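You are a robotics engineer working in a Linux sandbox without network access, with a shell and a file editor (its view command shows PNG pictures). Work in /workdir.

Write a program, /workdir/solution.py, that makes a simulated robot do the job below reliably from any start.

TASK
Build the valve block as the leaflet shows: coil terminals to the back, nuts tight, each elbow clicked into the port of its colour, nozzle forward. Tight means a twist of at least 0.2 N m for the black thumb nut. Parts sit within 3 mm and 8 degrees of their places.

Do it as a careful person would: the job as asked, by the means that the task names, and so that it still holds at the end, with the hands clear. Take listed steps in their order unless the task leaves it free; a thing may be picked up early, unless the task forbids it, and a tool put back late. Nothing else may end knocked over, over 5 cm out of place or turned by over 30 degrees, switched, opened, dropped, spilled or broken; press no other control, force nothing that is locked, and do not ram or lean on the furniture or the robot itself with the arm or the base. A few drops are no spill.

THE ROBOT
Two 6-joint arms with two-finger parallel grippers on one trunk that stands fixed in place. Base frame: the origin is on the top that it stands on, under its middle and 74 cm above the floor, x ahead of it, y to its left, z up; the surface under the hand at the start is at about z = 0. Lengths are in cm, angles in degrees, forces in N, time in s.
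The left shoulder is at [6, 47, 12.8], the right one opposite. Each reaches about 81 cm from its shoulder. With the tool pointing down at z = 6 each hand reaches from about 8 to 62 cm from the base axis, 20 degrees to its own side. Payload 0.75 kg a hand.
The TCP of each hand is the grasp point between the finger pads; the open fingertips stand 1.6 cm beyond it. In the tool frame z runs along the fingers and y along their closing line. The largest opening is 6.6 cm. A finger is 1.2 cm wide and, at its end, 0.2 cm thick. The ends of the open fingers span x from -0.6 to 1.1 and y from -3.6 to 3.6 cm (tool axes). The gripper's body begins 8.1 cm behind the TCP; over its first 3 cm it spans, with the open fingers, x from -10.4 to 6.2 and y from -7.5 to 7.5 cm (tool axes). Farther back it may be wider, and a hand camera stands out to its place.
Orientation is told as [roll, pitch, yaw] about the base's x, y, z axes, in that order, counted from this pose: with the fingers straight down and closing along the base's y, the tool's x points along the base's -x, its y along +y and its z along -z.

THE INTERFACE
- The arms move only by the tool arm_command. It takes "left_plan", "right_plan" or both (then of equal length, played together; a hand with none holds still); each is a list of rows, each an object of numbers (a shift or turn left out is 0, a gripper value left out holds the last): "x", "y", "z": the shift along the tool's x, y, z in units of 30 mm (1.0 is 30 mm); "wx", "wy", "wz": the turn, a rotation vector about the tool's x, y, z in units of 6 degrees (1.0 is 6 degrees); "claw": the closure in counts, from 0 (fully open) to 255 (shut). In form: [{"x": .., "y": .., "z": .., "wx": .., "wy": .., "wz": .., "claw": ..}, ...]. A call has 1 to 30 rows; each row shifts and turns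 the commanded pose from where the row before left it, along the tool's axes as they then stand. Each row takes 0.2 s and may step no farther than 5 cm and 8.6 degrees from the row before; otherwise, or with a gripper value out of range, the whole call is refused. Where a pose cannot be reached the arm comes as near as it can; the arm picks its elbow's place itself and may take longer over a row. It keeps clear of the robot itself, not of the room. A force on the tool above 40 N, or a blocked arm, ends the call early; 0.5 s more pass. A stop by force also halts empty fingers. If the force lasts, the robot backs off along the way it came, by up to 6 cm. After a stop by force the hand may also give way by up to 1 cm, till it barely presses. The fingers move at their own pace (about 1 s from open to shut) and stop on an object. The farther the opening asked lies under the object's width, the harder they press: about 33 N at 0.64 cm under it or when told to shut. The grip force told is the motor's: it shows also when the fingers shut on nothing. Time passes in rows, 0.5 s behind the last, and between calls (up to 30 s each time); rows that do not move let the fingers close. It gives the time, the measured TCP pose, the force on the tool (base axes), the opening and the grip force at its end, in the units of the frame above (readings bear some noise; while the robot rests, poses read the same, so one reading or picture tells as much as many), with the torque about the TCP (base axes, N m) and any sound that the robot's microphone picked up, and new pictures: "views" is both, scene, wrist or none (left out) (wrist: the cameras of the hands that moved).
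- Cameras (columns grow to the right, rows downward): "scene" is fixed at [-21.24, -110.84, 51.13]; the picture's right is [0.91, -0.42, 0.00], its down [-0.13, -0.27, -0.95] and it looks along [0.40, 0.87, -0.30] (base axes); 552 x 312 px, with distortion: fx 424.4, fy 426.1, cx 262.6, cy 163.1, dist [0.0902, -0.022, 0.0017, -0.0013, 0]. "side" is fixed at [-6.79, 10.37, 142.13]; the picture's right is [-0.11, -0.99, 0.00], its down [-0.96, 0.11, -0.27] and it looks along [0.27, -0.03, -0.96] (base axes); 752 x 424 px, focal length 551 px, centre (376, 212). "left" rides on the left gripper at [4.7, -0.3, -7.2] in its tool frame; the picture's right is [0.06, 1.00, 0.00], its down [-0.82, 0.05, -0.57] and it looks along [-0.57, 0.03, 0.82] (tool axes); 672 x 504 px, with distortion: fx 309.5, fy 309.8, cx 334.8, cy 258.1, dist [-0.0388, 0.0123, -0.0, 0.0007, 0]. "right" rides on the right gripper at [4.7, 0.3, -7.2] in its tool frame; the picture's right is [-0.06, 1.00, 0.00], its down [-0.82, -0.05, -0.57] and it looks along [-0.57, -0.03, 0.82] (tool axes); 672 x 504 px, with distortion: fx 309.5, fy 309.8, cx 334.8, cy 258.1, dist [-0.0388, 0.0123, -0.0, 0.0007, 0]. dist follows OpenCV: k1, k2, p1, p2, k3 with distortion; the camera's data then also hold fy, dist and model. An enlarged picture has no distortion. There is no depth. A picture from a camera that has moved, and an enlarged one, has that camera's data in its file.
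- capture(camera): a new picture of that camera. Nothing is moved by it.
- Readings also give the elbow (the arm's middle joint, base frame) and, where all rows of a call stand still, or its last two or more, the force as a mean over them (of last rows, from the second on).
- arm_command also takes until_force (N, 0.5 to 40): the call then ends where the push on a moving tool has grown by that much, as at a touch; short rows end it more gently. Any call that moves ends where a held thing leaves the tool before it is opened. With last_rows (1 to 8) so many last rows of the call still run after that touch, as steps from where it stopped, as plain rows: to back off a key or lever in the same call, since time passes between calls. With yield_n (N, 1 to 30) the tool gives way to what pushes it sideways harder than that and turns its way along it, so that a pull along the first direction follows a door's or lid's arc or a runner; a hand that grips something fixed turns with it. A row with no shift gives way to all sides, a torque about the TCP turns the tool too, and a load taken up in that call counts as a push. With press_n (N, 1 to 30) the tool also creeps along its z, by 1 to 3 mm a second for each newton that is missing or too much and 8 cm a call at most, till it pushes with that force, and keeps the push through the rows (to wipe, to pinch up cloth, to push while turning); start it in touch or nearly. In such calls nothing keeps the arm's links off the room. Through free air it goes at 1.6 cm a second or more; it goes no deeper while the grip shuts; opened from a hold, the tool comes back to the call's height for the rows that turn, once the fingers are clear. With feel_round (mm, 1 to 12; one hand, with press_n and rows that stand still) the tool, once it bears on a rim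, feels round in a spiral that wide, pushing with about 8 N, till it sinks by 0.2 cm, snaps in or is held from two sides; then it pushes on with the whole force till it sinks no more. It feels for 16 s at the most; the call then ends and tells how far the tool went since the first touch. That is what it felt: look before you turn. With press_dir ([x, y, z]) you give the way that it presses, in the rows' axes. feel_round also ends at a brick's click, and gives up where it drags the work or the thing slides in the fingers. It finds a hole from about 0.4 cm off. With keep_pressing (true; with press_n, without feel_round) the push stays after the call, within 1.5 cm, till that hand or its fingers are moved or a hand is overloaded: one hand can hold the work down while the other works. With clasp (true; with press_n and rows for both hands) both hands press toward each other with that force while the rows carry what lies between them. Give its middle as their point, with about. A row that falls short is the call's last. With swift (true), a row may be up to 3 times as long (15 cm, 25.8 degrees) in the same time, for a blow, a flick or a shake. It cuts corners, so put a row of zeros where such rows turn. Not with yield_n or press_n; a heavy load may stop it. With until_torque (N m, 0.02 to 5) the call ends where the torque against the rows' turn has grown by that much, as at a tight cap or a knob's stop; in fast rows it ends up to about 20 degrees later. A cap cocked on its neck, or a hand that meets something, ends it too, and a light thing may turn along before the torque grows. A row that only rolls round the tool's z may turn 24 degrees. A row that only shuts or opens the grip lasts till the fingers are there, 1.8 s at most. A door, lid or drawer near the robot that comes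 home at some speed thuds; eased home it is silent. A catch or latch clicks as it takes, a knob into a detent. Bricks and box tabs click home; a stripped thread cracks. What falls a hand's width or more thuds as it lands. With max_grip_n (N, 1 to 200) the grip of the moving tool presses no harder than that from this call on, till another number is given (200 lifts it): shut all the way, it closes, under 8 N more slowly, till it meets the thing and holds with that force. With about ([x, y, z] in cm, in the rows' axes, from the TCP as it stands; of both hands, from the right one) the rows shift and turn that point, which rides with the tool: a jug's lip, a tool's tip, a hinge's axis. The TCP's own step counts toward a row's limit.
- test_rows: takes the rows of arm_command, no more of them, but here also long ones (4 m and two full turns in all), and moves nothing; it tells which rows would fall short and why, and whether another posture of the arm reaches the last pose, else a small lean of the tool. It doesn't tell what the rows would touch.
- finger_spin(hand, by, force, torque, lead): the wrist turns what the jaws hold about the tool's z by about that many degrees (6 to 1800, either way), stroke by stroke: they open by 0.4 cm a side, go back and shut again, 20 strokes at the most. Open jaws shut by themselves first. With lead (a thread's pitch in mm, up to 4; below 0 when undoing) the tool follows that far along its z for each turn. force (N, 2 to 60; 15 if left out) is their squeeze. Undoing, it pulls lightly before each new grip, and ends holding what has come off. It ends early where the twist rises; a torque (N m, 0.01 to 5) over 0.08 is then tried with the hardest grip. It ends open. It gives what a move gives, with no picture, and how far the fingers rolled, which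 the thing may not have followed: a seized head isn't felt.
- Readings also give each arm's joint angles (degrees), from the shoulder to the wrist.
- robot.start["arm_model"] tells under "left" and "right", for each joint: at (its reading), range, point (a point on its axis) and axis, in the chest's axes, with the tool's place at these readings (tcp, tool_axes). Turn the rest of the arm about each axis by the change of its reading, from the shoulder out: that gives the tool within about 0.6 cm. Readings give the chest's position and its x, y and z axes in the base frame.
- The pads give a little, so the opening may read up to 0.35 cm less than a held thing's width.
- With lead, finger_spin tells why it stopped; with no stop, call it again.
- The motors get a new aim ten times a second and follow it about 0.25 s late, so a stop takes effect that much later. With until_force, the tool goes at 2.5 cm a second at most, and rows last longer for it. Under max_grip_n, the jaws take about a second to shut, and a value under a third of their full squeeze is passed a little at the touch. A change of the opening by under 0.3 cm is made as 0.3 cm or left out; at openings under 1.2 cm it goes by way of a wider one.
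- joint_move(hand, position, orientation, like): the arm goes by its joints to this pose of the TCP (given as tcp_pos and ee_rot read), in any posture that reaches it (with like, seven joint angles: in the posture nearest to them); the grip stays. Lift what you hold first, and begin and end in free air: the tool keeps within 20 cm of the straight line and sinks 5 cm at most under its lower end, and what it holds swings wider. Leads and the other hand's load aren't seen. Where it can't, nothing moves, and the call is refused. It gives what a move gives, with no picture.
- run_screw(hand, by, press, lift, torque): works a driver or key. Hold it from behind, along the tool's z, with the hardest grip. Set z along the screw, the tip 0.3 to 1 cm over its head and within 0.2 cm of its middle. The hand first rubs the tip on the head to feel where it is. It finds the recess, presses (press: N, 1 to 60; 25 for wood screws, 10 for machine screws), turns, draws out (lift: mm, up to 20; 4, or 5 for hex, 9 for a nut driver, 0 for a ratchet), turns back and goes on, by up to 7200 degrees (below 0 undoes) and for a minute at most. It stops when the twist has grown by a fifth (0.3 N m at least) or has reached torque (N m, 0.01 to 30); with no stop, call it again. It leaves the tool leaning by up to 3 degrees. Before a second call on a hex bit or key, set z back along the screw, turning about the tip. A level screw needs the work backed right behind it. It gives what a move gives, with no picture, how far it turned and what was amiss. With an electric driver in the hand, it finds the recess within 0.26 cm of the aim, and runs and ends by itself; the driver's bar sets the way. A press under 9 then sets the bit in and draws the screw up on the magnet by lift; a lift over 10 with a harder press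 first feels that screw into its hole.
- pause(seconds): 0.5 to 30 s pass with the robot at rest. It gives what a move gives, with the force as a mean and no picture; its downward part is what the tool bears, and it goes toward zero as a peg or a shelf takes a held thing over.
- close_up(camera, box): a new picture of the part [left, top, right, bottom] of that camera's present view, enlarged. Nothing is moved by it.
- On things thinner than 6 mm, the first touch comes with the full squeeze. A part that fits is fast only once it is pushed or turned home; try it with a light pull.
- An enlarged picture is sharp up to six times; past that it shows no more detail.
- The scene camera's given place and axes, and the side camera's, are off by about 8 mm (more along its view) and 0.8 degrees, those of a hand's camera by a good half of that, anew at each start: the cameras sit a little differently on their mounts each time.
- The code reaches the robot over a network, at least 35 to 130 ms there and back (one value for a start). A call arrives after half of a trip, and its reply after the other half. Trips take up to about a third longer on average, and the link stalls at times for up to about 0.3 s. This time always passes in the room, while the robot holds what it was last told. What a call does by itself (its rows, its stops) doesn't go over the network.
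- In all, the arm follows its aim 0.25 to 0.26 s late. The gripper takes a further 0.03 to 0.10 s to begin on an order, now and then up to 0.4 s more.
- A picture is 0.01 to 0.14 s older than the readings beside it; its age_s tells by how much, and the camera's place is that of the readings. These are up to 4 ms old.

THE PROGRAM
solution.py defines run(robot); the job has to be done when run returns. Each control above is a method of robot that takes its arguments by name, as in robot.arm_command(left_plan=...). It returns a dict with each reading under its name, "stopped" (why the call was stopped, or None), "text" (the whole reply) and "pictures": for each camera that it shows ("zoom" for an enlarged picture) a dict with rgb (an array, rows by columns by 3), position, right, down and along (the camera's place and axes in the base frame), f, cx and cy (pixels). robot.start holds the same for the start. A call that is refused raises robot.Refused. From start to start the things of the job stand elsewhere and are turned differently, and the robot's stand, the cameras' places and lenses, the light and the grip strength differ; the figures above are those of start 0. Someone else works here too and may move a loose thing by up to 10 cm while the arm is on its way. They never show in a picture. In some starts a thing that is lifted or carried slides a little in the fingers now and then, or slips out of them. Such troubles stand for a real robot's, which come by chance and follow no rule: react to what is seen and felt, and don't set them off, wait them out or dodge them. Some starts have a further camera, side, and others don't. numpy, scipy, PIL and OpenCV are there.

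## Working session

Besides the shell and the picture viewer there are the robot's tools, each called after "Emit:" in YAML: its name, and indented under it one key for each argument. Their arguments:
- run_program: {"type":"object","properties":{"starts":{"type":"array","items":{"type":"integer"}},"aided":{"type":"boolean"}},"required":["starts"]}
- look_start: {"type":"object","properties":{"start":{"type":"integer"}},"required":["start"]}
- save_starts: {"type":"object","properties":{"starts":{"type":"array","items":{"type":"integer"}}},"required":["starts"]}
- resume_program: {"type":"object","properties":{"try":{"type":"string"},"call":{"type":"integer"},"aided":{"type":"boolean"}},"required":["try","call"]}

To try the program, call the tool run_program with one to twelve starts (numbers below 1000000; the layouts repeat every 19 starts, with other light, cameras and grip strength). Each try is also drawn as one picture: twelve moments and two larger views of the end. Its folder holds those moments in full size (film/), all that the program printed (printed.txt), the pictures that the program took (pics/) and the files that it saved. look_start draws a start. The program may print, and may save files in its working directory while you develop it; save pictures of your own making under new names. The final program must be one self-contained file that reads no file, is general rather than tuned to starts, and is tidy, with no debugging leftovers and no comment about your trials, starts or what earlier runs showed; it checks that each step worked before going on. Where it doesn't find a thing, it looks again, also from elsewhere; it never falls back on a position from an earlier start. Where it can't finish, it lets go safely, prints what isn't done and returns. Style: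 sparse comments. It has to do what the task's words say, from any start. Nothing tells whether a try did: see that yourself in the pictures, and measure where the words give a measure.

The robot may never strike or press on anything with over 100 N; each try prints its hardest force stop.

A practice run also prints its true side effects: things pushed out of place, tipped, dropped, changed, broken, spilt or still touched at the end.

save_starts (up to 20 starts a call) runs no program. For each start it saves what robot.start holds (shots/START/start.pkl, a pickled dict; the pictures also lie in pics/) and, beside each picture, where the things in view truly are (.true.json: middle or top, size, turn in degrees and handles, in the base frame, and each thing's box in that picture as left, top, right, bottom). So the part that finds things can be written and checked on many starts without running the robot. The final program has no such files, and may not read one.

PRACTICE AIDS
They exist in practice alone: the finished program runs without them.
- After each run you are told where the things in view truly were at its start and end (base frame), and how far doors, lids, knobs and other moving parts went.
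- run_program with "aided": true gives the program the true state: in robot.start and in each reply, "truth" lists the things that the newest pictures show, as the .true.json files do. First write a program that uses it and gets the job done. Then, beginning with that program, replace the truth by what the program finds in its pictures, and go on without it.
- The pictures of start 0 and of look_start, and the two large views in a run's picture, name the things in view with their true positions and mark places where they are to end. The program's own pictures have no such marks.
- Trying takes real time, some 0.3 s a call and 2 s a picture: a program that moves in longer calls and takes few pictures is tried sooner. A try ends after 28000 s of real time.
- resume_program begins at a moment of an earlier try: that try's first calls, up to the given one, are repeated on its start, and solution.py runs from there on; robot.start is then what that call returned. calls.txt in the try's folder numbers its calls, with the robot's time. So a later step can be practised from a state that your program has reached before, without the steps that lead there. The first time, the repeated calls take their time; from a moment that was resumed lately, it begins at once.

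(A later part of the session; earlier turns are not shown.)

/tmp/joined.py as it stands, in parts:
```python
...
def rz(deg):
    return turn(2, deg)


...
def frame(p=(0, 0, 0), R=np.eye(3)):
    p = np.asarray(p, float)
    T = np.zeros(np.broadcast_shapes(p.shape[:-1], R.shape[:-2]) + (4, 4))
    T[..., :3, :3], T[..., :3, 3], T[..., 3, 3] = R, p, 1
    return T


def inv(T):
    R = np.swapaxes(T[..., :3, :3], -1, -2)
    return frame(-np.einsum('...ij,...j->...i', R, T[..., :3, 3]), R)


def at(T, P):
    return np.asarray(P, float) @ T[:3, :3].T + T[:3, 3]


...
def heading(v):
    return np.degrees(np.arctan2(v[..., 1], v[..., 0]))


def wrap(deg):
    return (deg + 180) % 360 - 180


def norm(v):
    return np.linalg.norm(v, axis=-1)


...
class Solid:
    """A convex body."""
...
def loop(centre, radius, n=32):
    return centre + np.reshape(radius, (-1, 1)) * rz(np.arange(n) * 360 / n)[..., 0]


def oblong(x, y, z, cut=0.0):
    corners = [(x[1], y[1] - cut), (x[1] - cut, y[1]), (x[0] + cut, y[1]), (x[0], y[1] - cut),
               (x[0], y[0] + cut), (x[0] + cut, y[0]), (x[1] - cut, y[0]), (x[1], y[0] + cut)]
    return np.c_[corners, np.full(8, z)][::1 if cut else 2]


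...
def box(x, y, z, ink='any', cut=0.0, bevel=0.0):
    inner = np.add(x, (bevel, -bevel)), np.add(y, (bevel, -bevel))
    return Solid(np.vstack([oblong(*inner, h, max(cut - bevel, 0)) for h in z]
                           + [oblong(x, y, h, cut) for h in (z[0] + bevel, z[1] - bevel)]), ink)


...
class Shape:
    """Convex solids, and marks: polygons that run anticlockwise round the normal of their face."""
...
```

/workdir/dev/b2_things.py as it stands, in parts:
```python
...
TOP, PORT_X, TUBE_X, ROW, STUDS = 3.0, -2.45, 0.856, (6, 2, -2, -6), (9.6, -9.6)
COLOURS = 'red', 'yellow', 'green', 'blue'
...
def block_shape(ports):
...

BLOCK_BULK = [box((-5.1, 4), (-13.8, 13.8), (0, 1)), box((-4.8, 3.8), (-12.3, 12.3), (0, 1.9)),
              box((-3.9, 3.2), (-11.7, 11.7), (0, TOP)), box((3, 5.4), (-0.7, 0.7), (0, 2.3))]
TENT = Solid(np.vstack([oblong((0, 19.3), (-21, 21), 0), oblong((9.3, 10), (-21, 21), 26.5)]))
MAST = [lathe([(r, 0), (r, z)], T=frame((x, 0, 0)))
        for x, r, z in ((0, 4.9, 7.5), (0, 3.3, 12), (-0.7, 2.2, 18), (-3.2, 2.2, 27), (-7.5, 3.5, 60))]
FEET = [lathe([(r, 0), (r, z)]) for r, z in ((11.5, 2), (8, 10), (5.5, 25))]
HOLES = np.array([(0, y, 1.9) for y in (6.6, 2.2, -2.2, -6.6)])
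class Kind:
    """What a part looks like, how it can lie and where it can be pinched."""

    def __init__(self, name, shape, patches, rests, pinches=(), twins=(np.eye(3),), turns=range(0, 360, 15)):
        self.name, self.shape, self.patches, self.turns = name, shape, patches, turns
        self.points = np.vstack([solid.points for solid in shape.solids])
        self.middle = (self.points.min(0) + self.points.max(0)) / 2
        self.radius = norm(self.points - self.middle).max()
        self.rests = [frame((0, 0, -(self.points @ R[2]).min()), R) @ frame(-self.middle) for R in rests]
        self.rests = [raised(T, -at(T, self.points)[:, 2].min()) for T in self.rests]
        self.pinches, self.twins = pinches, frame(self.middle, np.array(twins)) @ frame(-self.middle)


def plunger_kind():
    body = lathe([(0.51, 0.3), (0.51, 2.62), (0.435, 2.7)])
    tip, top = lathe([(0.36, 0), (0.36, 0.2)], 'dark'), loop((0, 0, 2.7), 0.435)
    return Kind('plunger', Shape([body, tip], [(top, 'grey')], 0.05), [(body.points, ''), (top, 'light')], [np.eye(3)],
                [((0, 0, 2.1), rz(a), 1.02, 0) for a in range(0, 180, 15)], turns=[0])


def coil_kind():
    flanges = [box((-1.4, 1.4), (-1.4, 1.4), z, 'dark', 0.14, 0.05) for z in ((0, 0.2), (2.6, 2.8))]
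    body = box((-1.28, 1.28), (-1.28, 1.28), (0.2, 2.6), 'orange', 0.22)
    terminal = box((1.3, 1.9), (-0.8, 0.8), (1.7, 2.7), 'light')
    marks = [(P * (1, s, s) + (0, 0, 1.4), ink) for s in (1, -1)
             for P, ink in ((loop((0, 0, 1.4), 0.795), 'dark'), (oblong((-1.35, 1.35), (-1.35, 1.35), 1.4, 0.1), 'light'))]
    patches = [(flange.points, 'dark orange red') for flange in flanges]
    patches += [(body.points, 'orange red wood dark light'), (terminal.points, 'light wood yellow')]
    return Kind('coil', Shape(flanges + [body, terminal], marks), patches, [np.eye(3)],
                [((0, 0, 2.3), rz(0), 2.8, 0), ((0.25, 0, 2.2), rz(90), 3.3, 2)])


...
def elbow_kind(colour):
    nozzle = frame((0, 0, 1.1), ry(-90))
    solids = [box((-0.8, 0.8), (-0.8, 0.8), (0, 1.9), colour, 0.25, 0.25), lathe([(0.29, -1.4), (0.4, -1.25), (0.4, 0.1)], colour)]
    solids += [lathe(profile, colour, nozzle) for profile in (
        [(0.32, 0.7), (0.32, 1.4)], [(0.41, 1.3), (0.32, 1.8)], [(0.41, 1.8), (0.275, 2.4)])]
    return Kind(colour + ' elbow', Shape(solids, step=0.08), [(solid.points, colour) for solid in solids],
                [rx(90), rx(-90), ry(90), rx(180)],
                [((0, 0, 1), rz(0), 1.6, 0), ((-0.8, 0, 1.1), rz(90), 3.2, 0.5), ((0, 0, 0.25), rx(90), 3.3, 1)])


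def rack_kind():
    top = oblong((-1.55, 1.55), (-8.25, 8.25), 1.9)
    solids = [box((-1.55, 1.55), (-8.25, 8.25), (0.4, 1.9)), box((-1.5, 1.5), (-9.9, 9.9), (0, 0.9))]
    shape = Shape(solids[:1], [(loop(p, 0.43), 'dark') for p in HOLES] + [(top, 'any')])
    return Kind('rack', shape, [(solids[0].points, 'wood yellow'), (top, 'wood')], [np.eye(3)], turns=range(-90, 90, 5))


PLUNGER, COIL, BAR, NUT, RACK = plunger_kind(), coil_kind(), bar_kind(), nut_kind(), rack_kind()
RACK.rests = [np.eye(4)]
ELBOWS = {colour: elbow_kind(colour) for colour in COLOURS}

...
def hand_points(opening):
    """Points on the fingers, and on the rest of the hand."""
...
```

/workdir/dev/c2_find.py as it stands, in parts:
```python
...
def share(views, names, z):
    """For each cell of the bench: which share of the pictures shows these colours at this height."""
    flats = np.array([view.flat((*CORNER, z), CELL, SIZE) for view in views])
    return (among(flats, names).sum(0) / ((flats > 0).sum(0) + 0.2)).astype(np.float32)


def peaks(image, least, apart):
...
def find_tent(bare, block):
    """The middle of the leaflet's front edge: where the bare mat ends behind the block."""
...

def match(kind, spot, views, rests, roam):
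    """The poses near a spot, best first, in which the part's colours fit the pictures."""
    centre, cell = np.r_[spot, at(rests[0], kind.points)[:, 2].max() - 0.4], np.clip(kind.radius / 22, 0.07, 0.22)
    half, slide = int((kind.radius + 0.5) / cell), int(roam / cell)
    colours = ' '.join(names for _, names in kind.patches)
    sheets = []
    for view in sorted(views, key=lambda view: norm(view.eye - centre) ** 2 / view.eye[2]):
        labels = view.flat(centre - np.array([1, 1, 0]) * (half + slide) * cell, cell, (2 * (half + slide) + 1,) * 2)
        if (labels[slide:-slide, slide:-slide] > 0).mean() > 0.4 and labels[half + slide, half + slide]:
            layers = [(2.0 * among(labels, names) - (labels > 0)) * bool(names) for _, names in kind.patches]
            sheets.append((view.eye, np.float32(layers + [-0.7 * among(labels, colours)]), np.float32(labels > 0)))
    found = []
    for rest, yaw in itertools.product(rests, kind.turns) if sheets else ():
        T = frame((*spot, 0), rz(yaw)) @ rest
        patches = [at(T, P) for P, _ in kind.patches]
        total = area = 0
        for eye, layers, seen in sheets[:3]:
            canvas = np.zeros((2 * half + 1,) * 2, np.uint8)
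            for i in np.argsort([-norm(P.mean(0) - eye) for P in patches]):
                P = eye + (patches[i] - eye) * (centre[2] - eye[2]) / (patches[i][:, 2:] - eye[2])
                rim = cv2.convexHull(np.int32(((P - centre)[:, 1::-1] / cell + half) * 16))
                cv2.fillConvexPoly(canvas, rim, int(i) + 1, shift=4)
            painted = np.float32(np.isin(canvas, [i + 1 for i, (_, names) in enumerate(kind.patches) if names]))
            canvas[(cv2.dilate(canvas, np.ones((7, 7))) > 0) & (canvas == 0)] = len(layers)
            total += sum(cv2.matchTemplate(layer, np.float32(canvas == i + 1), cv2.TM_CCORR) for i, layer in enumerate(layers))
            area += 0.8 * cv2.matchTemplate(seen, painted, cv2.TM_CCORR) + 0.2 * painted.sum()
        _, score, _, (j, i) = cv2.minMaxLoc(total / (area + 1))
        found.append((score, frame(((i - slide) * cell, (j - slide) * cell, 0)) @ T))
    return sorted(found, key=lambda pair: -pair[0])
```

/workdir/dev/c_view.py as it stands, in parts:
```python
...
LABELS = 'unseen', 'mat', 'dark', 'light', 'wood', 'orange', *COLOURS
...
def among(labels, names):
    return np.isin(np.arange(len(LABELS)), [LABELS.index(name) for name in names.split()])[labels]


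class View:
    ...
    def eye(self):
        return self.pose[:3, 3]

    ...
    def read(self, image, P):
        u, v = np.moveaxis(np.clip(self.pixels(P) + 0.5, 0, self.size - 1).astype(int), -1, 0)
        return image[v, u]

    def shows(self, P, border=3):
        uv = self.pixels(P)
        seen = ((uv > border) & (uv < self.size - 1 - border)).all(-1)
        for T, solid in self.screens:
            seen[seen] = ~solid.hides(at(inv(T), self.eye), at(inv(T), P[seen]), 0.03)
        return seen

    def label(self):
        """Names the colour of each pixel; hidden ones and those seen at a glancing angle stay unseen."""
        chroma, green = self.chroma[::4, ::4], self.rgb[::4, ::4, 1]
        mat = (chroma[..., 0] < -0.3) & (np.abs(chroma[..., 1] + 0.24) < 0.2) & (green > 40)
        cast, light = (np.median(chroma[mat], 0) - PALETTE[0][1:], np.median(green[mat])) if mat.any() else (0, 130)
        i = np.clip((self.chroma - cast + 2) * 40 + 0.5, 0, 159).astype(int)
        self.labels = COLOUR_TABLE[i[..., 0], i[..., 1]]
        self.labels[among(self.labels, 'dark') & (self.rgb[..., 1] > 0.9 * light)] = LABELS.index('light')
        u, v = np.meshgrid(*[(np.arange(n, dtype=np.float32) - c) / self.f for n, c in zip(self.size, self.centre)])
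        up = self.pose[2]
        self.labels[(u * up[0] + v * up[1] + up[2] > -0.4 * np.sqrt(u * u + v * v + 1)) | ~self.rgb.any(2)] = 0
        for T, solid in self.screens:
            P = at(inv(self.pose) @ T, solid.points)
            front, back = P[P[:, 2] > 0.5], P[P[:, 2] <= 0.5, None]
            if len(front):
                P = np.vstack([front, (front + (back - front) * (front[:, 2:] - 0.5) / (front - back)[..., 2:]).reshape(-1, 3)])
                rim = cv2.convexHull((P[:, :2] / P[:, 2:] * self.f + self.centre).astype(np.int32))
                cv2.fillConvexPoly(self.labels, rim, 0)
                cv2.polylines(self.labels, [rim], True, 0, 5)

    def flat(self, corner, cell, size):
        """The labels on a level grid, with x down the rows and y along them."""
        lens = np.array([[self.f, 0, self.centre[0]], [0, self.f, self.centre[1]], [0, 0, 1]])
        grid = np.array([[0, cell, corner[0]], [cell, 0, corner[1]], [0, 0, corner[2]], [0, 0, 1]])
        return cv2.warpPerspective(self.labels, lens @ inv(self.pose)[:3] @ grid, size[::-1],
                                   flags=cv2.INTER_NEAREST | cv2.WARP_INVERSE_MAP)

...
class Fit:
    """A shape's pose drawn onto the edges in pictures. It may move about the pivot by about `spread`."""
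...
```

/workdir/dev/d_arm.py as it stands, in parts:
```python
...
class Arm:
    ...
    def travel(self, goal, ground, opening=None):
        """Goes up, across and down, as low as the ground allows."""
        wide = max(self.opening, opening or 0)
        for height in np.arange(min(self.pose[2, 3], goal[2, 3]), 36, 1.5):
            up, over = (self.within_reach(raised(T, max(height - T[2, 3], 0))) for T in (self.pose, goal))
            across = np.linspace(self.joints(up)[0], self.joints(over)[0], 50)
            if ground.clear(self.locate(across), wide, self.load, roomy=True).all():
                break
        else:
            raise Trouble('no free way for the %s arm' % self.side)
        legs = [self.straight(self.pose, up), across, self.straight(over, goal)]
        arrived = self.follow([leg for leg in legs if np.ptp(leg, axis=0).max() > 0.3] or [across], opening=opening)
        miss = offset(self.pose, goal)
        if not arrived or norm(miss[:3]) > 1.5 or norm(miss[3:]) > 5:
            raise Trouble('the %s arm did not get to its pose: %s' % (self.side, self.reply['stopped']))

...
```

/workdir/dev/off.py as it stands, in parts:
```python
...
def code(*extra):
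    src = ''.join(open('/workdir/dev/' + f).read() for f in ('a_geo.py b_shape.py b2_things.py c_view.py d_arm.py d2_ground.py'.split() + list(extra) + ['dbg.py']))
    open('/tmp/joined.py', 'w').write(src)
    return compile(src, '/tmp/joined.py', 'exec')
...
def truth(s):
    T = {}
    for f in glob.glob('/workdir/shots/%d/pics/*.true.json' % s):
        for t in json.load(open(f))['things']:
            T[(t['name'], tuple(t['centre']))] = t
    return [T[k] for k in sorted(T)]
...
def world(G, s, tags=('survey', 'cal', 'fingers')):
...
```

View /tmp/a.png

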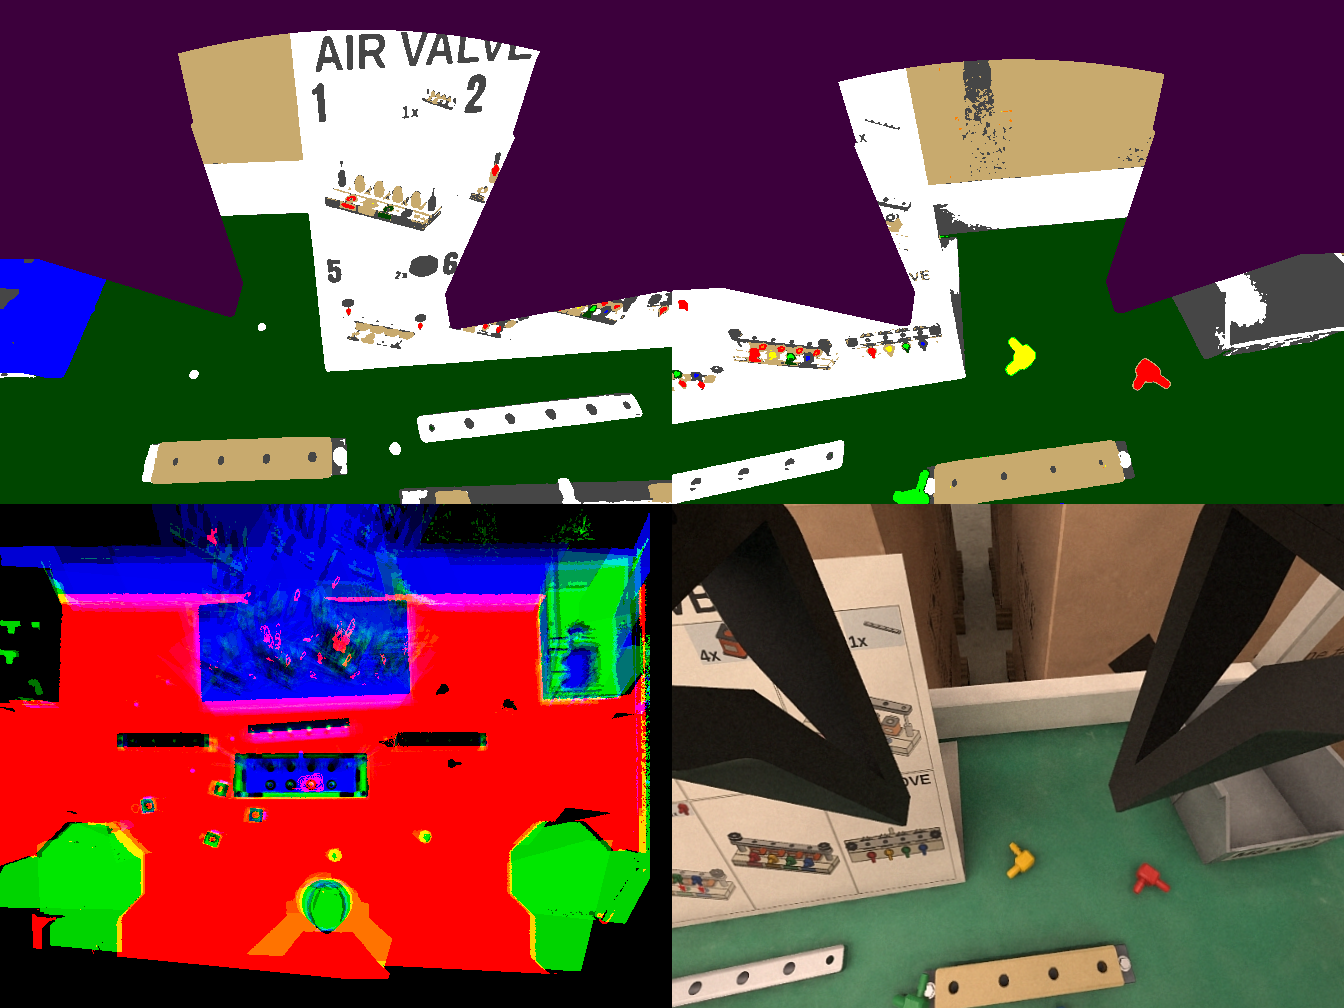

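```bash
cd /workdir/dev; python3 - <<'E'
s=open('b2_things.py').read()
s=s.replace("TENT = Solid(np.vstack([oblong((0, 19.3), (-21, 21), 0), oblong((9.3, 10), (-21, 21), 26.5)]))",
"TENT = [box((z / 2.8 - 0.9, 18.9 - z / 2.8), (-21.2, 21.2), (0, z + 1.5)) for z in np.arange(0, 26, 1.5)]")
s=s.replace("BLOCK_BULK = [box((-5.1, 4), (-13.8, 13.8), (0, 1)), box((-4.8, 3.8), (-12.3, 12.3), (0, 1.9)),\n              box((-3.9, 3.2), (-11.7, 11.7), (0, TOP)), box((3, 5.4), (-0.7, 0.7), (0, 2.3))]",
"BLOCK_BULK = [box((-5.1, 4), (-13.8, 13.8), (0, 1)), box((-4.8, 3.8), (-12.3, 12.3), (0, 1.9)),\n              box((-3.9, 3.2), (-11.7, 11.7), (0, TOP)), box((3, 5.4), (-0.7, 0.7), (0, 2.3))]\nRACK_BULK = [box((-1.55, 1.55), (-8.25, 8.25), (0, 1.9)), box((-1.5, 1.5), (-9.9, 9.9), (0, 0.9))]")
s=s.replace('''    solids = [box((-1.55, 1.55), (-8.25, 8.25), (0.4, 1.9)), box((-1.5, 1.5), (-9.9, 9.9), (0, 0.9))]
    shape = Shape(solids[:1], [(loop(p, 0.43), 'dark') for p in HOLES] + [(top, 'any')])
    return Kind('rack', shape, [(solids[0].points, 'wood yellow'), (top, 'wood')], [np.eye(3)], turns=range(-90, 90, 5))
''','''    shape = Shape([], [(loop(p, 0.43), 'dark') for p in HOLES] + [(top, 'any')])
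    return Kind('rack', 2, shape, [(RACK_BULK[0].points, ''), (top, 'wood')], turns=range(-90, 90, 5))
''')
s=s.replace("def __init__(self, name, shape, patches, rests, pinches=(), twins=(np.eye(3),), turns=range(0, 360, 15)):\n        self.name, self.shape, self.patches, self.turns = name, shape, patches, turns\n        self.points = np.vstack([solid.points for solid in shape.solids])",
"def __init__(self, name, count, shape, patches, rests=(rz(0),), pinches=(), twins=(rz(0),), turns=range(0, 360, 15)):\n        self.name, self.count, self.shape, self.patches, self.turns = name, count, shape, patches, turns\n        self.points = np.vstack([P for P, _ in patches] + [solid.points for solid in shape.solids])")
s=s.replace('''        self.rests = [frame((0, 0, -(self.points @ R[2]).min()), R) @ frame(-self.middle) for R in rests]
''','''        self.rests = [frame(R=R) @ frame(-self.middle) for R in rests]
''')
for a,n in (("'plunger'",4),("'coil'",4),("'bar'",1),("'nut'",2),("colour + ' elbow'",1)): s=s.replace("Kind(%s, "%a,"Kind(%s, %d, "%(a,n))
s=s.replace("RACK.rests = [np.eye(4)]\n","").replace("(flange.points, 'dark orange red')","(flange.points, 'dark light orange red')")
open('b2_things.py','w').write(s)
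E
cat > d2_ground.py <<'E'


class Ground:
    """How high things stand over the bench, on grids that widen them by a tight, a fair and a roomy margin."""

    CELL, CORNER, SIZE, MARGINS = 0.125, np.array([-25, -75]), (880, 1200), (0.05, 0.45, 1.2)

    def __init__(self, obstacles, floor=0.0):
        self.maps = [np.full(self.SIZE, floor, np.float32) for _ in self.MARGINS]
        for outline, top in sorted(obstacles, key=lambda obstacle: obstacle[1]):
            rim = [self.cells(outline)[:, ::-1].astype(np.int32)]
            for heights, margin in zip(self.maps, self.MARGINS):
                cv2.fillPoly(heights, rim, max(float(top), floor))
                cv2.polylines(heights, rim, True, max(float(top), floor), int(2 * margin / self.CELL) + 1)

    @classmethod
    def cells(cls, P):
        return np.clip((P[..., :2] - cls.CORNER) / cls.CELL + 0.5, 0, np.array(cls.SIZE) - 1).astype(int)

    def height(self, level, P):
        i = self.cells(P)
        return self.maps[level][i[..., 0], i[..., 1]]

    def gap(self, level, poses, P):
        """The least height of the points over the ground, in each of the poses."""
        P = P @ np.swapaxes(poses[:, :3, :3], 1, 2) + poses[:, None, :3, 3]
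        return (P[..., 2] - self.height(level, P)).min(1)

    def free(self, poses, opening, load=None):
        """In which poses the hand has the room that it needs on its way."""
        points = np.vstack(hand_points(opening) + (() if load is None else (load,)))
        return self.gap(2, poses, points) > 0.8

    def cramp(self, poses, opening):
        """What it costs the hand to work in these poses; infinite where it would touch something."""
        tips, body = hand_points(opening)
        tight, fair, roomy = (self.gap(level, poses, tips) for level in range(3))
        near, far = (self.gap(level, poses, body) for level in (1, 2))
        cost = np.clip(0.25 - tight, 0, 1) * 4 + 1.5 * (fair < -0.1) + 0.5 * (roomy < -0.1) + np.clip(2 - far, 0, 2)
        return np.where((tight > -0.05) & (near > 0.5), cost, np.inf)


def outlines(T, solids):
    placed = [at(T, solid.points) for solid in solids]
    return [(cv2.convexHull(np.float32(P[:, :2]))[:, 0], P[:, 2].max()) for P in placed]
E
sed -i 's/ground.clear(self.locate(across), wide, self.load, roomy=True)/ground.free(self.locate(across), wide, self.load)/' d_arm.py
cat > f_bench.py <<'E'


class Thing:
    def __init__(self, kind, pose, score=1.0):
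        self.kind, self.pose, self.score = kind, pose, score

    @property
    def middle(self):
        return at(self.pose, self.kind.middle)

    def covers(self, point):
        return (np.abs(at(inv(self.pose), point) - self.kind.middle)[:2] < np.ptp(self.kind.points, axis=0)[:2] / 2 + 0.3).all()


class Bench:
    """What stands where: the fixed things, the loose parts and the parts that are built in."""

    def __init__(self, block, ports, shoulders):
        self.block, self.ports, self.shape = block, ports, block_shape(ports)
        self.shoulders, self.loose, self.built = shoulders, [], []

    def chart(self, views):
        """Finds the leaflet and the racks. Whatever else hides a wide piece of the mat counts as a box."""
        self.fixed = [(self.block, BLOCK_BULK + self.shape.solids), (np.eye(4), MAST)]
        self.fixed += [(frame(p * (1, 1, 0)), FEET) for p in self.shoulders]
        for view in views:
            view.label()
        bare = share(views, 'mat', 0) > 0.05
        self.fixed.append((find_tent(bare, self.block), TENT))
        self.boxes, self.racks = [], []
        hidden = np.uint8(~bare & (self.cover() < 0.5))
        hidden[:int((12 - CORNER[0]) / CELL)] = 0
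        hidden = cv2.morphologyEx(hidden, cv2.MORPH_OPEN, cv2.getStructuringElement(cv2.MORPH_ELLIPSE, (33, 33)))
        rims = cv2.findContours(cv2.dilate(hidden, np.ones((9, 9))), cv2.RETR_EXTERNAL, cv2.CHAIN_APPROX_SIMPLE)[0]
        self.boxes = [(CORNER + CELL * rim[:, 0, ::-1], 10) for rim in rims]
        self.screen(views)
        for rack in self.search(views, [RACK], [])[:2]:
            rack.pose = Fit(nearest(views, rack.middle), RACK.shape, rack.pose, [0.5, 0.5, 0.1, 0.1, 0.1, 3], 0.6).pose
            self.racks.append(rack.pose)

    def ground(self, without=None, floor=0.0):
        groups = self.fixed + [(T, RACK_BULK) for T in self.racks]
        groups += [(thing.pose, thing.kind.shape.solids) for thing in self.loose + self.built if thing is not without]
        return Ground(self.boxes + [outline for group in groups for outline in outlines(*group)], floor)

    def cover(self):
        """The heights of the fixed things, on the grid that the search uses."""
        ground = Ground(self.boxes + [outline for group in self.fixed for outline in outlines(*group)])
        return ground.height(1, CORNER + CELL * np.moveaxis(np.indices(SIZE), 0, -1))

    def screen(self, views):
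        groups = self.fixed + [(thing.pose, thing.kind.shape.solids) for thing in self.built]
        for view in views:
            view.label([(T, solid) for T, solids in groups for solid in solids])

    def holes(self):
        """The holes of the racks."""
        return [p for T in self.racks for p in at(T, HOLES)]

    def search(self, views, kinds, known):
        """The things of these kinds that the pictures show, the surest first."""
        open_mat, found = self.cover() < 0.5, []
        for kind in kinds:
            names, z = kind.patches[-1][1], at(kind.rests[0], kind.points)[:, 2].max()
            evidence = share(views, names, z - 0.3 * (kind in ELBOWS.values())) * open_mat
            sharp, blunt = (cv2.GaussianBlur(evidence, (0, 0), k * kind.spread / CELL) for k in (1, 3))
            spots = [spot for spot in peaks(sharp - blunt, 0.03, kind.radius)
                     if not any(thing.covers(np.r_[spot, z]) for thing in known)]
            for spot in spots[:2 * kind.count + 4]:
                racked = kind in ELBOWS.values() and any(norm(p[:2] - spot) < 1.8 for p in self.holes())
                rests = kind.rests + [frame((0.8, 0, 1.9))] * racked
                for score, pose in match(kind, spot, views, rests, 0.6 + kind.spread * 0.6)[:1]:
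                    found.append(Thing(kind, pose, score))
        kept = []
        for thing in sorted(found, key=lambda thing: -thing.score):
            if thing.score > 0.45 and not any(other.covers(thing.middle) for other in known + kept):
                kept.append(thing)
        return kept

    def update(self, views):
        """Brings the loose parts up to date with the pictures."""
        self.screen(views)
        for view in views:
            for T in self.racks:
                view.blank(T, RACK_BULK, 'dark light')
        found = self.search(views, [BAR], [])
        found += self.search(views, [COIL, NUT, *ELBOWS.values()], found)
        found += self.search(views, [PLUNGER], found)
        self.loose = found
E
python3 - <<'E'
s=open('/workdir/dev/c_view.py').read()
a=s.index("        for T, solid in self.screens:\n            P = at(inv(self.pose) @ T");b=s.index("    def flat(")
s=s[:a]+'''        self.labels[self.silhouette(self.screens + list(screens))] = 0

    def silhouette(self, solids):
        mask = np.zeros(self.labels.shape, np.uint8)
        for T, solid in solids:
            P = at(inv(self.pose) @ T, solid.points)
            front, back = P[P[:, 2] > 0.5], P[P[:, 2] <= 0.5, None]
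            if len(front):
                cuts = front + (back - front) * (front[:, 2:] - 0.5) / (front - back)[..., 2:]
                P = np.vstack([front, cuts.reshape(-1, 3)])
                cv2.fillConvexPoly(mask, cv2.convexHull(np.int32(P[:, :2] / P[:, 2:] * self.f + self.centre)), 1)
        return cv2.dilate(mask, np.ones((5, 5))) > 0

'''+s[b:]
s=s.replace("def label(self):","def label(self, screens=()):")
open('/workdir/dev/c_view.py','w').write(s)
s=open('/workdir/dev/f_bench.py').read()
s=s.replace('''            for T in self.racks:
                view.blank(T, RACK_BULK, 'dark light')
''','''            racks = view.silhouette([(T, solid) for T in self.racks for solid in RACK_BULK])
            view.labels[racks & among(view.labels, 'dark light wood')] = LABELS.index('mat')
''')
open('/workdir/dev/f_bench.py','w').write(s)
s=open('/workdir/dev/b2_things.py').read()
s=s.replace("        self.rests = [frame(R=R)","        self.spread = np.ptp(patches[-1][0], axis=0).max() / 4\n        self.rests = [frame(R=R)")
s=s.replace('''    patches = [(flange.points, 'dark light orange red') for flange in flanges]
    patches += [(body.points, 'orange red wood dark light'), (terminal.points, 'light wood yellow')]
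''','''    patches = [(body.points, 'orange red wood dark light'), (terminal.points, 'light wood yellow')]
    patches += [(flange.points, 'dark orange red') for flange in flanges]
''').replace("[(solid.points, colour) for solid in solids]","[(solid.points, colour) for solid in solids[::-1]]")
open('/workdir/dev/b2_things.py','w').write(s)
s=open('/workdir/dev/c2_find.py').read()
s=s.replace("sorted(views, key=lambda view: norm(view.eye - centre) ** 2 / view.eye[2])","nearest(views, centre, None)")
s=s.replace("def match(",'''def nearest(views, point, count=3):
    seeing = [view for view in views if view.shows(point[None])[0]]
    return sorted(seeing, key=lambda view: norm(view.eye - point) ** 2 / view.eye[2])[:count]


def match(''')
open('/workdir/dev/c2_find.py','w').write(s)
E
cat > t12.py <<'E'
from off import *
exec(code('c2_find.py','f_bench.py','e_data.py'))
out={}
for s in map(int,sys.argv[1:]):
    job=world(globals(),s,('survey','cal'));t0=time.time()
    b=Bench(job.block,COLOURS,[a.chain.shoulder for a in job.arms]);b.chart(job.views);t1=time.time();b.update(job.views)
    T=[t for t in truth(s) if any(k in t['name'] for k in('nut','coil','plunger','bar','elbow'))]
    line='%d %.1f %.1f racks %s '%(s,t1-t0,time.time()-t1,[np.r_[at(inv(b.block),R[:3,3]),heading(R[:,0])].round(2) for R in b.racks]);sc={}
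    for th in b.loose:
        m=[t for t in T if th.kind.name.split()[0] in t['name'] and th.kind.name.split()[-1] in t['name'] and norm(th.middle[:2]-t['centre'][:2])<1.2]
        if not m: line+='\n   FALSE %s %s %.2f'%(th.kind.name,th.middle,th.score);continue
        T.remove(m[0]);sc.setdefault(th.kind.name.split()[-1],[]).append(th.score)
        if th.kind is COIL and abs(wrap(heading(th.pose[:,0])-m[0]['yaw']-90))>15: line+='\n   coil yaw %s'%th.middle
        if 'elbow' in th.kind.name and abs(th.pose[2,1])<.9: line+='\n   elbow rest %s %s %s'%(th.middle,th.pose[2,:3],m[0]['tilt'])
    print(line,{k:round(min(v),2) for k,v in sc.items()},[(t['name'],t['centre']) for t in T],flush=True)
    out[s]=dict(loose=[(t.kind.name,t.pose) for t in b.loose],racks=b.racks,boxes=b.boxes,tent=b.fixed[-1][0])
if len(out)==19: pickle.dump(out,open('found.pkl','wb'))
E
python3 t12.py $(seq 0 18)
```

```text
0 3.0 17.4 racks [array([  6.5 , -27.48,  -0.1 ,  -0.19]), array([ 6.35, 27.58, -0.39, -0.19])] 
   FALSE bar [76.94 32.9   0.45] 0.78
   FALSE nut [-6.553 54.035  0.75 ] 0.89
   FALSE nut [-10.341 -50.871   0.75 ] 0.87
   FALSE nut [ -7.447 -51.2     0.75 ] 0.87
   FALSE coil [-6.2   52.338  1.4  ] 0.84
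   FALSE nut [-11.153 -42.918   0.75 ] 0.83
   FALSE nut [ -6.282 -42.588   0.75 ] 0.81
   FALSE nut [-6.294 42.188  0.75 ] 0.77
   FALSE blue elbow [55.401 48.6    1.65 ] 0.52 {'bar': 0.87, 'elbow': 0.59, 'coil': 0.46, 'plunger': 0.6} [('black thumb nut', [40.1, -23.9, 0.8]), ('black thumb nut', [49.4, 7.1, 0.8]), ('yellow hose elbow', [57.6, -23.6, 0.8])]
1 2.5 16.5 racks [array([  6.45, -27.47,  -0.08,   0.01]), array([ 6.47, 27.73, -0.59,  0.09])] 
   FALSE nut [-7.553 48.341  0.75 ] 0.87
   FALSE nut [ -7.318 -51.459   0.75 ] 0.87
   FALSE nut [ -6.553 -42.988   0.75 ] 0.78
   elbow rest [ 45.899 -32.      1.6  ] [-1.  0.  0.] 90
   FALSE coil [-10.05  -42.413   1.4  ] 0.58
   FALSE coil [-10.025  42.413   1.4  ] 0.57 {'bar': 0.82, 'elbow': 0.71, 'coil': 0.58, 'plunger': 0.75} [('black thumb nut', [23.0, -22.1, 0.8]), ('black thumb nut', [31.2, -26.2, 0.8]), ('valve coil', [12.1, 33.2, 1.4]), ('valve coil', [25.3, 18.4, 1.4])]
2 2.6 22.3 racks [array([  6.52, -27.52,  -0.15,   0.39]), array([ 6.57, 27.29, -0.7 ,  0.26])] 
   FALSE bar [28.98 58.96  0.45] 0.62
   FALSE bar [61.94 62.6   0.45] 0.49
   FALSE nut [ -6.741 -54.412   0.75 ] 0.90
   FALSE nut [-7.424 49.271  0.75 ] 0.87
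   FALSE coil [ -9.938 -52.313   1.4  ] 0.86
   FALSE nut [-6.482 42.988  0.75 ] 0.81
   FALSE nut [ -6.612 -43.188   0.75 ] 0.80
   elbow rest [ 20.6  -53.     1.65] [ 0.  0. -1.] 90
   FALSE blue elbow [45.201 55.999  0.8  ] 0.54 {'bar': 0.9, 'elbow': 0.72, 'coil': 0.55, 'nut': 0.51, 'plunger': 0.48} [('black thumb nut', [2.1, -11.4, 0.8]), ('valve plunger', [13.7, 12.9, 1.4])]
3 2.9 17.0 racks [array([  6.52, -27.34,  -0.15,  -0.02]), array([ 6.51, 27.32, -0.61, -0.05])] 
   FALSE bar [ 77.16 -25.58   0.45] 0.76
   FALSE nut [ -6.624 -53.765   0.75 ] 0.90
   FALSE nut [-6.988 52.659  0.75 ] 0.86
   FALSE nut [ -6.341 -42.788   0.75 ] 0.79
   FALSE nut [-6.353 42.588  0.75 ] 0.78
   elbow rest [ 30.    -19.799   1.6  ] [-1.  0.  0.] 90
   elbow rest [ 44.101 -34.5     1.65 ] [ 0.  0. -1.] 90
   FALSE blue elbow [55.401 58.5    1.65 ] 0.57 {'bar': 0.9, 'elbow': 0.67, 'coil': 0.57, 'plunger': 0.8} [('black thumb nut', [23.6, -2.1, 0.8]), ('black thumb nut', [38.6, -19.1, 0.8]), ('valve plunger', [42.4, 28.8, 1.4]), ('valve plunger', [53.3, 41.0, 1.4])]
4 3.5 16.5 racks [array([  6.45, -27.44,  -0.11,   0.17]), array([ 6.49, 27.23, -0.56,  0.06])] 
   FALSE bar [ 19.86 -64.78   0.45] 0.68
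   FALSE nut [-7.435 50.529  0.75 ] 0.87
   FALSE nut [ -6.988 -52.659   0.75 ] 0.86
   FALSE nut [-6.624 43.188  0.75 ] 0.79
   FALSE nut [ -6.482 -42.988   0.75 ] 0.77
   FALSE coil [ 44.413 -65.225   1.4  ] 0.66
   FALSE blue elbow [41.201 53.1    0.8  ] 0.51
   FALSE plunger [ 8.14 -7.    1.35] 0.58 {'bar': 0.78, 'elbow': 0.72, 'plunger': 0.75} [('black thumb nut', [4.9, -15.0, 0.8]), ('black thumb nut', [20.5, -12.3, 0.8]), ('valve coil', [7.9, 22.6, 1.4]), ('valve coil', [19.6, 34.2, 1.4]), ('valve coil', [24.6, 41.2, 1.4]), ('valve coil', [26.6, 23.6, 1.4]), ('valve plunger', [11.6, 32.5, 1.4])]
5 2.3 19.8 racks [array([  6.35, -27.52,  -0.07,   0.24]), array([ 6.6 , 27.26, -0.37,  0.14])] 
   FALSE nut [-7.   53.6   0.75] 0.90
   FALSE nut [ -7.188 -51.718   0.75 ] 0.86
   FALSE nut [-6.482 42.788  0.75 ] 0.82
   FALSE nut [-8.765 42.788  0.75 ] 0.81
   elbow rest [ 43.4 -23.5   1.6] [-1.  0.  0.] 90
   FALSE nut [ 13.682 -65.188   0.75 ] 0.73
   elbow rest [ 31.9   -12.099   1.65 ] [ 0.  0. -1.] 70 {'bar': 0.81, 'elbow': 0.64, 'coil': 0.49, 'plunger': 0.62} [('black thumb nut', [9.6, -1.7, 0.8]), ('black thumb nut', [13.2, -19.8, 0.8]), ('valve coil', [17.7, 13.8, 1.4]), ('valve coil', [19.7, 35.6, 1.4])]
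6 2.4 28.0 racks [array([  6.38, -27.46,   0.09,   0.16]), array([ 6.5 , 27.3 , -0.66,  0.19])] 
   FALSE nut [-7.365 51.329  0.75 ] 0.90
   FALSE nut [-6.659 43.188  0.75 ] 0.83
   FALSE coil [ -6.65  -53.113   1.4  ] 0.80
   FALSE nut [ -6.624 -43.188   0.75 ] 0.78
   elbow rest [ 46.1  -15.8    1.65] [ 0.  0. -1.] 90
   FALSE blue elbow [41.201 58.201  1.65 ] 0.55
   FALSE plunger [13.81 20.59  1.35] 0.49
   FALSE plunger [39.55 59.83  1.35] 0.45 {'bar': 0.77, 'elbow': 0.56, 'nut': 0.52, 'coil': 0.45, 'plunger': 0.76} [('black thumb nut', [38.8, -27.1, 0.8]), ('valve coil', [14.1, 22.3, 1.4]), ('valve coil', [20.0, 36.4, 1.4]), ('valve plunger', [34.4, -0.7, 1.4])]
7 3.6 24.2 racks [array([  6.52, -27.45,  -0.03,   0.14]), array([ 6.46, 27.69, -0.49, -0.04])] 
   FALSE bar [-15.44  -9.6    0.45] 0.79
   FALSE nut [-6.553 54.329  0.75 ] 0.88
   FALSE nut [ -7.188 -52.129   0.75 ] 0.86
   FALSE coil [-12.763  52.687   1.4  ] 0.86
   elbow rest [ 11.6  -29.     1.65] [ 0.  0. -1.] 90
   FALSE nut [ -6.482 -43.188   0.75 ] 0.81
   elbow rest [ 25.7 -18.6   1.6] [-1.  0.  0.] 90
   FALSE coil [-5.662 52.575  1.4  ] 0.78
   FALSE nut [-6.553 42.988  0.75 ] 0.78
   FALSE blue elbow [46.201 49.     1.6  ] 0.57
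   FALSE plunger [-13.54  54.88   1.35] 0.64
   FALSE plunger [-13.53 -21.2    1.35] 0.60
   FALSE plunger [-13.61 -18.41   1.35] 0.54
   FALSE plunger [-13.54 -24.09   1.35] 0.48
   FALSE plunger [-13.47 -28.73   1.35] 0.47 {'bar': 0.82, 'elbow': 0.73, 'coil': 0.61, 'nut': 0.67, 'plunger': 0.77} [('black thumb nut', [32.7, -17.8, 0.8]), ('valve coil', [18.9, 34.1, 1.4])]
8 2.2 16.1 racks [array([  6.42, -27.45,   0.02,   0.39]), array([ 6.51, 27.58, -0.43,  0.37])] 
   FALSE bar [28.6  63.92  0.45] 0.61
   FALSE nut [-6.812 53.729  0.75 ] 0.89
   elbow rest [19.301 -4.3    1.65 ] [ 0.  0. -1.] 90
   FALSE nut [ -7.341 -47.271   0.75 ] 0.87
   FALSE nut [-6.553 42.788  0.75 ] 0.81
   FALSE nut [ -6.624 -43.188   0.75 ] 0.77
   FALSE coil [ -9.938 -42.813   1.4  ] 0.63
   FALSE plunger [ 59.21 -28.47   1.35] 0.51 {'bar': 0.82, 'elbow': 0.8, 'coil': 0.54, 'nut': 0.47, 'plunger': 0.54} []
9 2.7 18.5 racks [array([  6.41, -27.57,  -0.2 ,   0.36]), array([ 6.44, 27.3 , -0.3 ,  0.58])] 
   FALSE bar [29.54 64.14  0.45] 0.56
   FALSE nut [-6.553 53.788  0.75 ] 0.90
   FALSE nut [ -7.553 -48.8     0.75 ] 0.87
   FALSE nut [-6.624 43.188  0.75 ] 0.83
   FALSE nut [-10.353 -43.388   0.75 ] 0.80
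   FALSE nut [ -6.612 -43.188   0.75 ] 0.77
   elbow rest [ 22.7 -46.5   1.6] [-1.  0.  0.] 90
   FALSE blue elbow [40.401 44.301  1.6  ] 0.49
   FALSE plunger [11.94 62.93  1.35] 0.50 {'bar': 0.84, 'elbow': 0.56, 'coil': 0.49, 'plunger': 0.48} [('black thumb nut', [6.5, -11.5, 0.8]), ('black thumb nut', [20.8, -39.5, 0.8]), ('valve coil', [14.6, 17.4, 1.4]), ('yellow hose elbow', [36.6, -16.0, 0.8])]
10 3.0 17.4 racks [array([  6.48, -27.43,  -0.05,   0.3 ]), array([ 6.54, 27.65, -0.53, -0.11])] 
   FALSE nut [-6.812 53.882  0.75 ] 0.90
   FALSE nut [ -7.188 -51.859   0.75 ] 0.86
   FALSE nut [-10.894  43.388   0.75 ] 0.84
   FALSE nut [ -6.482 -42.988   0.75 ] 0.81
   FALSE nut [-6.624 43.188  0.75 ] 0.79
   elbow rest [ 12.5  -15.4    1.65] [ 0.  0. -1.] 90
   elbow rest [ 47.6 -36.5   1.6] [-1.  0.  0.] 90
   FALSE blue elbow [46.601 49.1    1.6  ] 0.62
   FALSE coil [ -9.938 -42.213   1.4  ] 0.54 {'bar': 0.81, 'elbow': 0.75, 'coil': 0.46, 'plunger': 0.72} [('black thumb nut', [14.2, -30.9, 0.8]), ('black thumb nut', [29.8, -16.5, 0.8]), ('green hose elbow', [29.5, -27.0, 0.8]), ('valve coil', [16.0, 14.4, 1.4])]
11 3.2 23.8 racks [array([  6.5 , -27.47,  -0.13,  -0.02]), array([ 6.44, 27.28, -0.47,  0.08])] 
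   FALSE nut [-7.012 54.588  0.75 ] 0.87
   FALSE nut [ -7.388 -51.588   0.75 ] 0.87
   FALSE coil [-8.05  47.788  1.4  ] 0.84
   FALSE nut [-8.882 43.588  0.75 ] 0.81
   FALSE nut [-6.753 43.388  0.75 ] 0.79
   FALSE nut [ -6.341 -42.788   0.75 ] 0.78
   FALSE nut [-10.624 -42.788   0.75 ] 0.77
   FALSE blue elbow [46.001 49.     1.65 ] 0.53 {'bar': 0.84, 'elbow': 0.7, 'coil': 0.5, 'plunger': 0.65} [('black thumb nut', [20.2, -42.9, 0.8]), ('black thumb nut', [47.3, -27.0, 0.8])]
12 3.7 30.9 racks [array([  6.45, -27.49,  -0.09,  -0.17]), array([ 6.47, 27.67, -0.55, -0.11])] 
   FALSE bar [ -5.4  -14.24   0.45] 0.79
   FALSE coil [ -7.2   -49.625   1.4  ] 0.88
   FALSE nut [-7.518 50.647  0.75 ] 0.87
   FALSE nut [-6.353 42.588  0.75 ] 0.79
   FALSE coil [ -6.225 -41.588   1.4  ] 0.74
   elbow rest [ 54.401 -30.9     1.6  ] [-1.  0.  0.] 90
   elbow rest [ 52.801 -17.4     1.6  ] [-1.  0.  0.] 90
   FALSE blue elbow [55.401 49.101  1.65 ] 0.55
   FALSE nut [ 56.588 -52.753   0.75 ] 0.53
   FALSE plunger [19.8  22.2   1.35] 0.93
   FALSE plunger [ -7.34 -34.52   1.35] 0.60
   FALSE plunger [-4.2   4.2   1.35] 0.49 {'elbow': 0.62, 'coil': 0.5, 'plunger': 0.62} [('black thumb nut', [28.6, -15.9, 0.8]), ('black thumb nut', [35.1, -20.3, 0.8]), ('clamp bar', [49.7, 5.1, 0.5])]
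13 3.0 20.5 racks [array([  6.44, -27.48,  -0.11,  -0.07]), array([ 6.49, 27.74, -0.53, -0.12])] 
   FALSE bar [76.94 29.34  0.45] 0.77
   FALSE bar [ -5.44 -12.46   0.45] 0.70
   FALSE nut [-7.577 50.059  0.75 ] 0.87
   FALSE nut [ -6.988 -52.871   0.75 ] 0.86
   FALSE coil [ -7.588 -51.113   1.4  ] 0.83
   FALSE nut [ -6.412 -42.788   0.75 ] 0.83
   FALSE nut [-6.353 42.588  0.75 ] 0.80
   elbow rest [ 23.7 -15.4   1.6] [-1.  0.  0.] 90
   FALSE blue elbow [57.001 49.     1.6  ] 0.70
   coil yaw [51.075  6.887  1.4  ]
   elbow rest [ 47.801 -39.1     1.65 ] [ 0.  0. -1.] 90
   elbow rest [ 31.4  -34.4    1.65] [ 0.  0. -1.] 90
   elbow rest [ 57.8 -39.5   1.6] [-1.  0.  0.] 90
   FALSE blue elbow [57.3  62.7   1.65] 0.51 {'bar': 0.88, 'elbow': 0.66, 'coil': 0.53, 'plunger': 0.64} [('black thumb nut', [30.4, -22.8, 0.8]), ('black thumb nut', [50.4, -5.5, 0.8])]
14 2.0 14.9 racks [array([  6.45, -27.5 ,  -0.17,   0.08]), array([ 6.51, 27.67, -0.55, -0.03])] 
   FALSE nut [ -6.788 -54.271   0.75 ] 0.88
   FALSE nut [-6.482 53.494  0.75 ] 0.88
   FALSE coil [ -7.613 -52.575   1.4  ] 0.85
   FALSE coil [-7.413 51.513  1.4  ] 0.83
   FALSE nut [ -6.541 -43.188   0.75 ] 0.81
   FALSE nut [ -9.271 -43.188   0.75 ] 0.79
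   elbow rest [ 36.6 -41.6   1.6] [-1.  0.  0.] 90
   FALSE nut [-6.624 42.988  0.75 ] 0.75
   FALSE blue elbow [46.201 48.901  1.6  ] 0.55
   FALSE plunger [-13.21 -11.74   1.35] 0.51 {'bar': 0.82, 'elbow': 0.67, 'coil': 0.46, 'nut': 0.45, 'plunger': 0.72} [('black thumb nut', [25.0, -23.4, 0.8]), ('valve coil', [23.2, 13.3, 1.4])]
15 2.8 20.4 racks [array([  6.44, -27.5 ,  -0.05,   0.21]), array([ 6.34, 27.37, -0.41,  0.2 ])] 
   FALSE bar [ 21.42 -68.74   0.45] 0.45
   FALSE nut [-7.329 48.282  0.75 ] 0.87
   FALSE coil [-10.338 -52.625   1.4  ] 0.86
   FALSE coil [ -6.538 -52.713   1.4  ] 0.82
   FALSE nut [-6.6   43.188  0.75 ] 0.75
   FALSE blue elbow [41.001 53.801  1.65 ] 0.57
   FALSE nut [ 53.129 -64.788   0.75 ] 0.51 {'bar': 0.77, 'elbow': 0.74, 'coil': 0.56, 'nut': 0.52, 'plunger': 0.75} [('black thumb nut', [9.9, -6.8, 0.8]), ('valve plunger', [4.8, 10.0, 1.4])]
16 2.7 21.6 racks [array([ 6.4 , 27.22, -0.45,  0.01]), array([  0.16, -70.81,   0.  , -88.63])] 
   FALSE bar [-11.26 -13.84   0.45] 0.54
   FALSE nut [-7.553 48.329  0.75 ] 0.87
   FALSE nut [-10.035  42.588   0.75 ] 0.80
   FALSE nut [-6.412 42.788  0.75 ] 0.77
   FALSE blue elbow [50.601 53.701  1.65 ] 0.51 {'bar': 0.78, 'elbow': 0.72, 'coil': 0.54, 'plunger': 0.58} [('black thumb nut', [21.6, -29.4, 0.8]), ('black thumb nut', [28.7, -17.3, 0.8]), ('blue hose elbow', [41.7, -20.3, 2.2]), ('green hose elbow', [41.7, -29.1, 2.2]), ('valve plunger', [39.9, 36.0, 1.4])]
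17 3.2 16.9 racks [array([ 6.53, 27.29, -0.43, -0.02]), array([ 34.78, -72.94,   0.04, -89.99])] 
   FALSE bar [ 20.5  -64.56   0.45] 0.70
   FALSE coil [ -7.675 -51.313   1.4  ] 0.87
   FALSE nut [-7.635 49.4    0.75 ] 0.87
   FALSE nut [ -6.553 -42.988   0.75 ] 0.81
   FALSE nut [ -9.153 -42.988   0.75 ] 0.79
   FALSE nut [-6.694 43.188  0.75 ] 0.76
   elbow rest [ 25.8   -28.101   1.6  ] [-1.  0.  0.] 90
   FALSE coil [ 43.35  -65.788   1.4  ] 0.65
   FALSE blue elbow [41.201 53.501  0.8  ] 0.47 {'bar': 0.82, 'elbow': 0.67, 'coil': 0.53, 'plunger': 0.83} [('black thumb nut', [21.1, -41.5, 0.8]), ('black thumb nut', [26.1, -22.3, 0.8]), ('blue hose elbow', [31.7, -20.3, 2.2]), ('valve coil', [17.7, 19.5, 1.4]), ('valve coil', [20.3, 37.2, 1.4]), ('valve plunger', [9.1, 31.1, 1.4]), ('valve plunger', [51.3, 38.0, 1.4])]
18 2.2 13.6 racks [array([  6.37, -27.49,   0.03,  -0.08]), array([ 6.34, 27.34, -0.31, -0.04])] 
   FALSE nut [ -6.741 -54.353   0.75 ] 0.90
   elbow rest [ 21.101 -23.6     1.6  ] [-1.  0.  0.] 90
   FALSE nut [-6.988 53.     0.75 ] 0.86
   FALSE coil [-11.65   50.938   1.4  ] 0.85
   FALSE coil [ -8.05  -46.913   1.4  ] 0.84
   elbow rest [ 35.1   -25.699   1.65 ] [ 0.  0. -1.] 90
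   FALSE nut [ -6.541 -42.988   0.75 ] 0.79
   elbow rest [ 28.8  -11.5    1.65] [ 0.  0. -1.] 90
   FALSE nut [-6.424 42.588  0.75 ] 0.77
   elbow rest [ 25.6  -17.4    1.65] [ 0.  0. -1.] 90
   FALSE blue elbow [36.201 48.401  1.65 ] 0.49 {'elbow': 0.69, 'nut': 0.69, 'coil': 0.56, 'plunger': 0.78} [('black thumb nut', [12.2, -28.9, 0.8]), ('clamp bar', [8.0, -5.1, 0.5]), ('valve coil', [12.2, 31.6, 1.4])]
```

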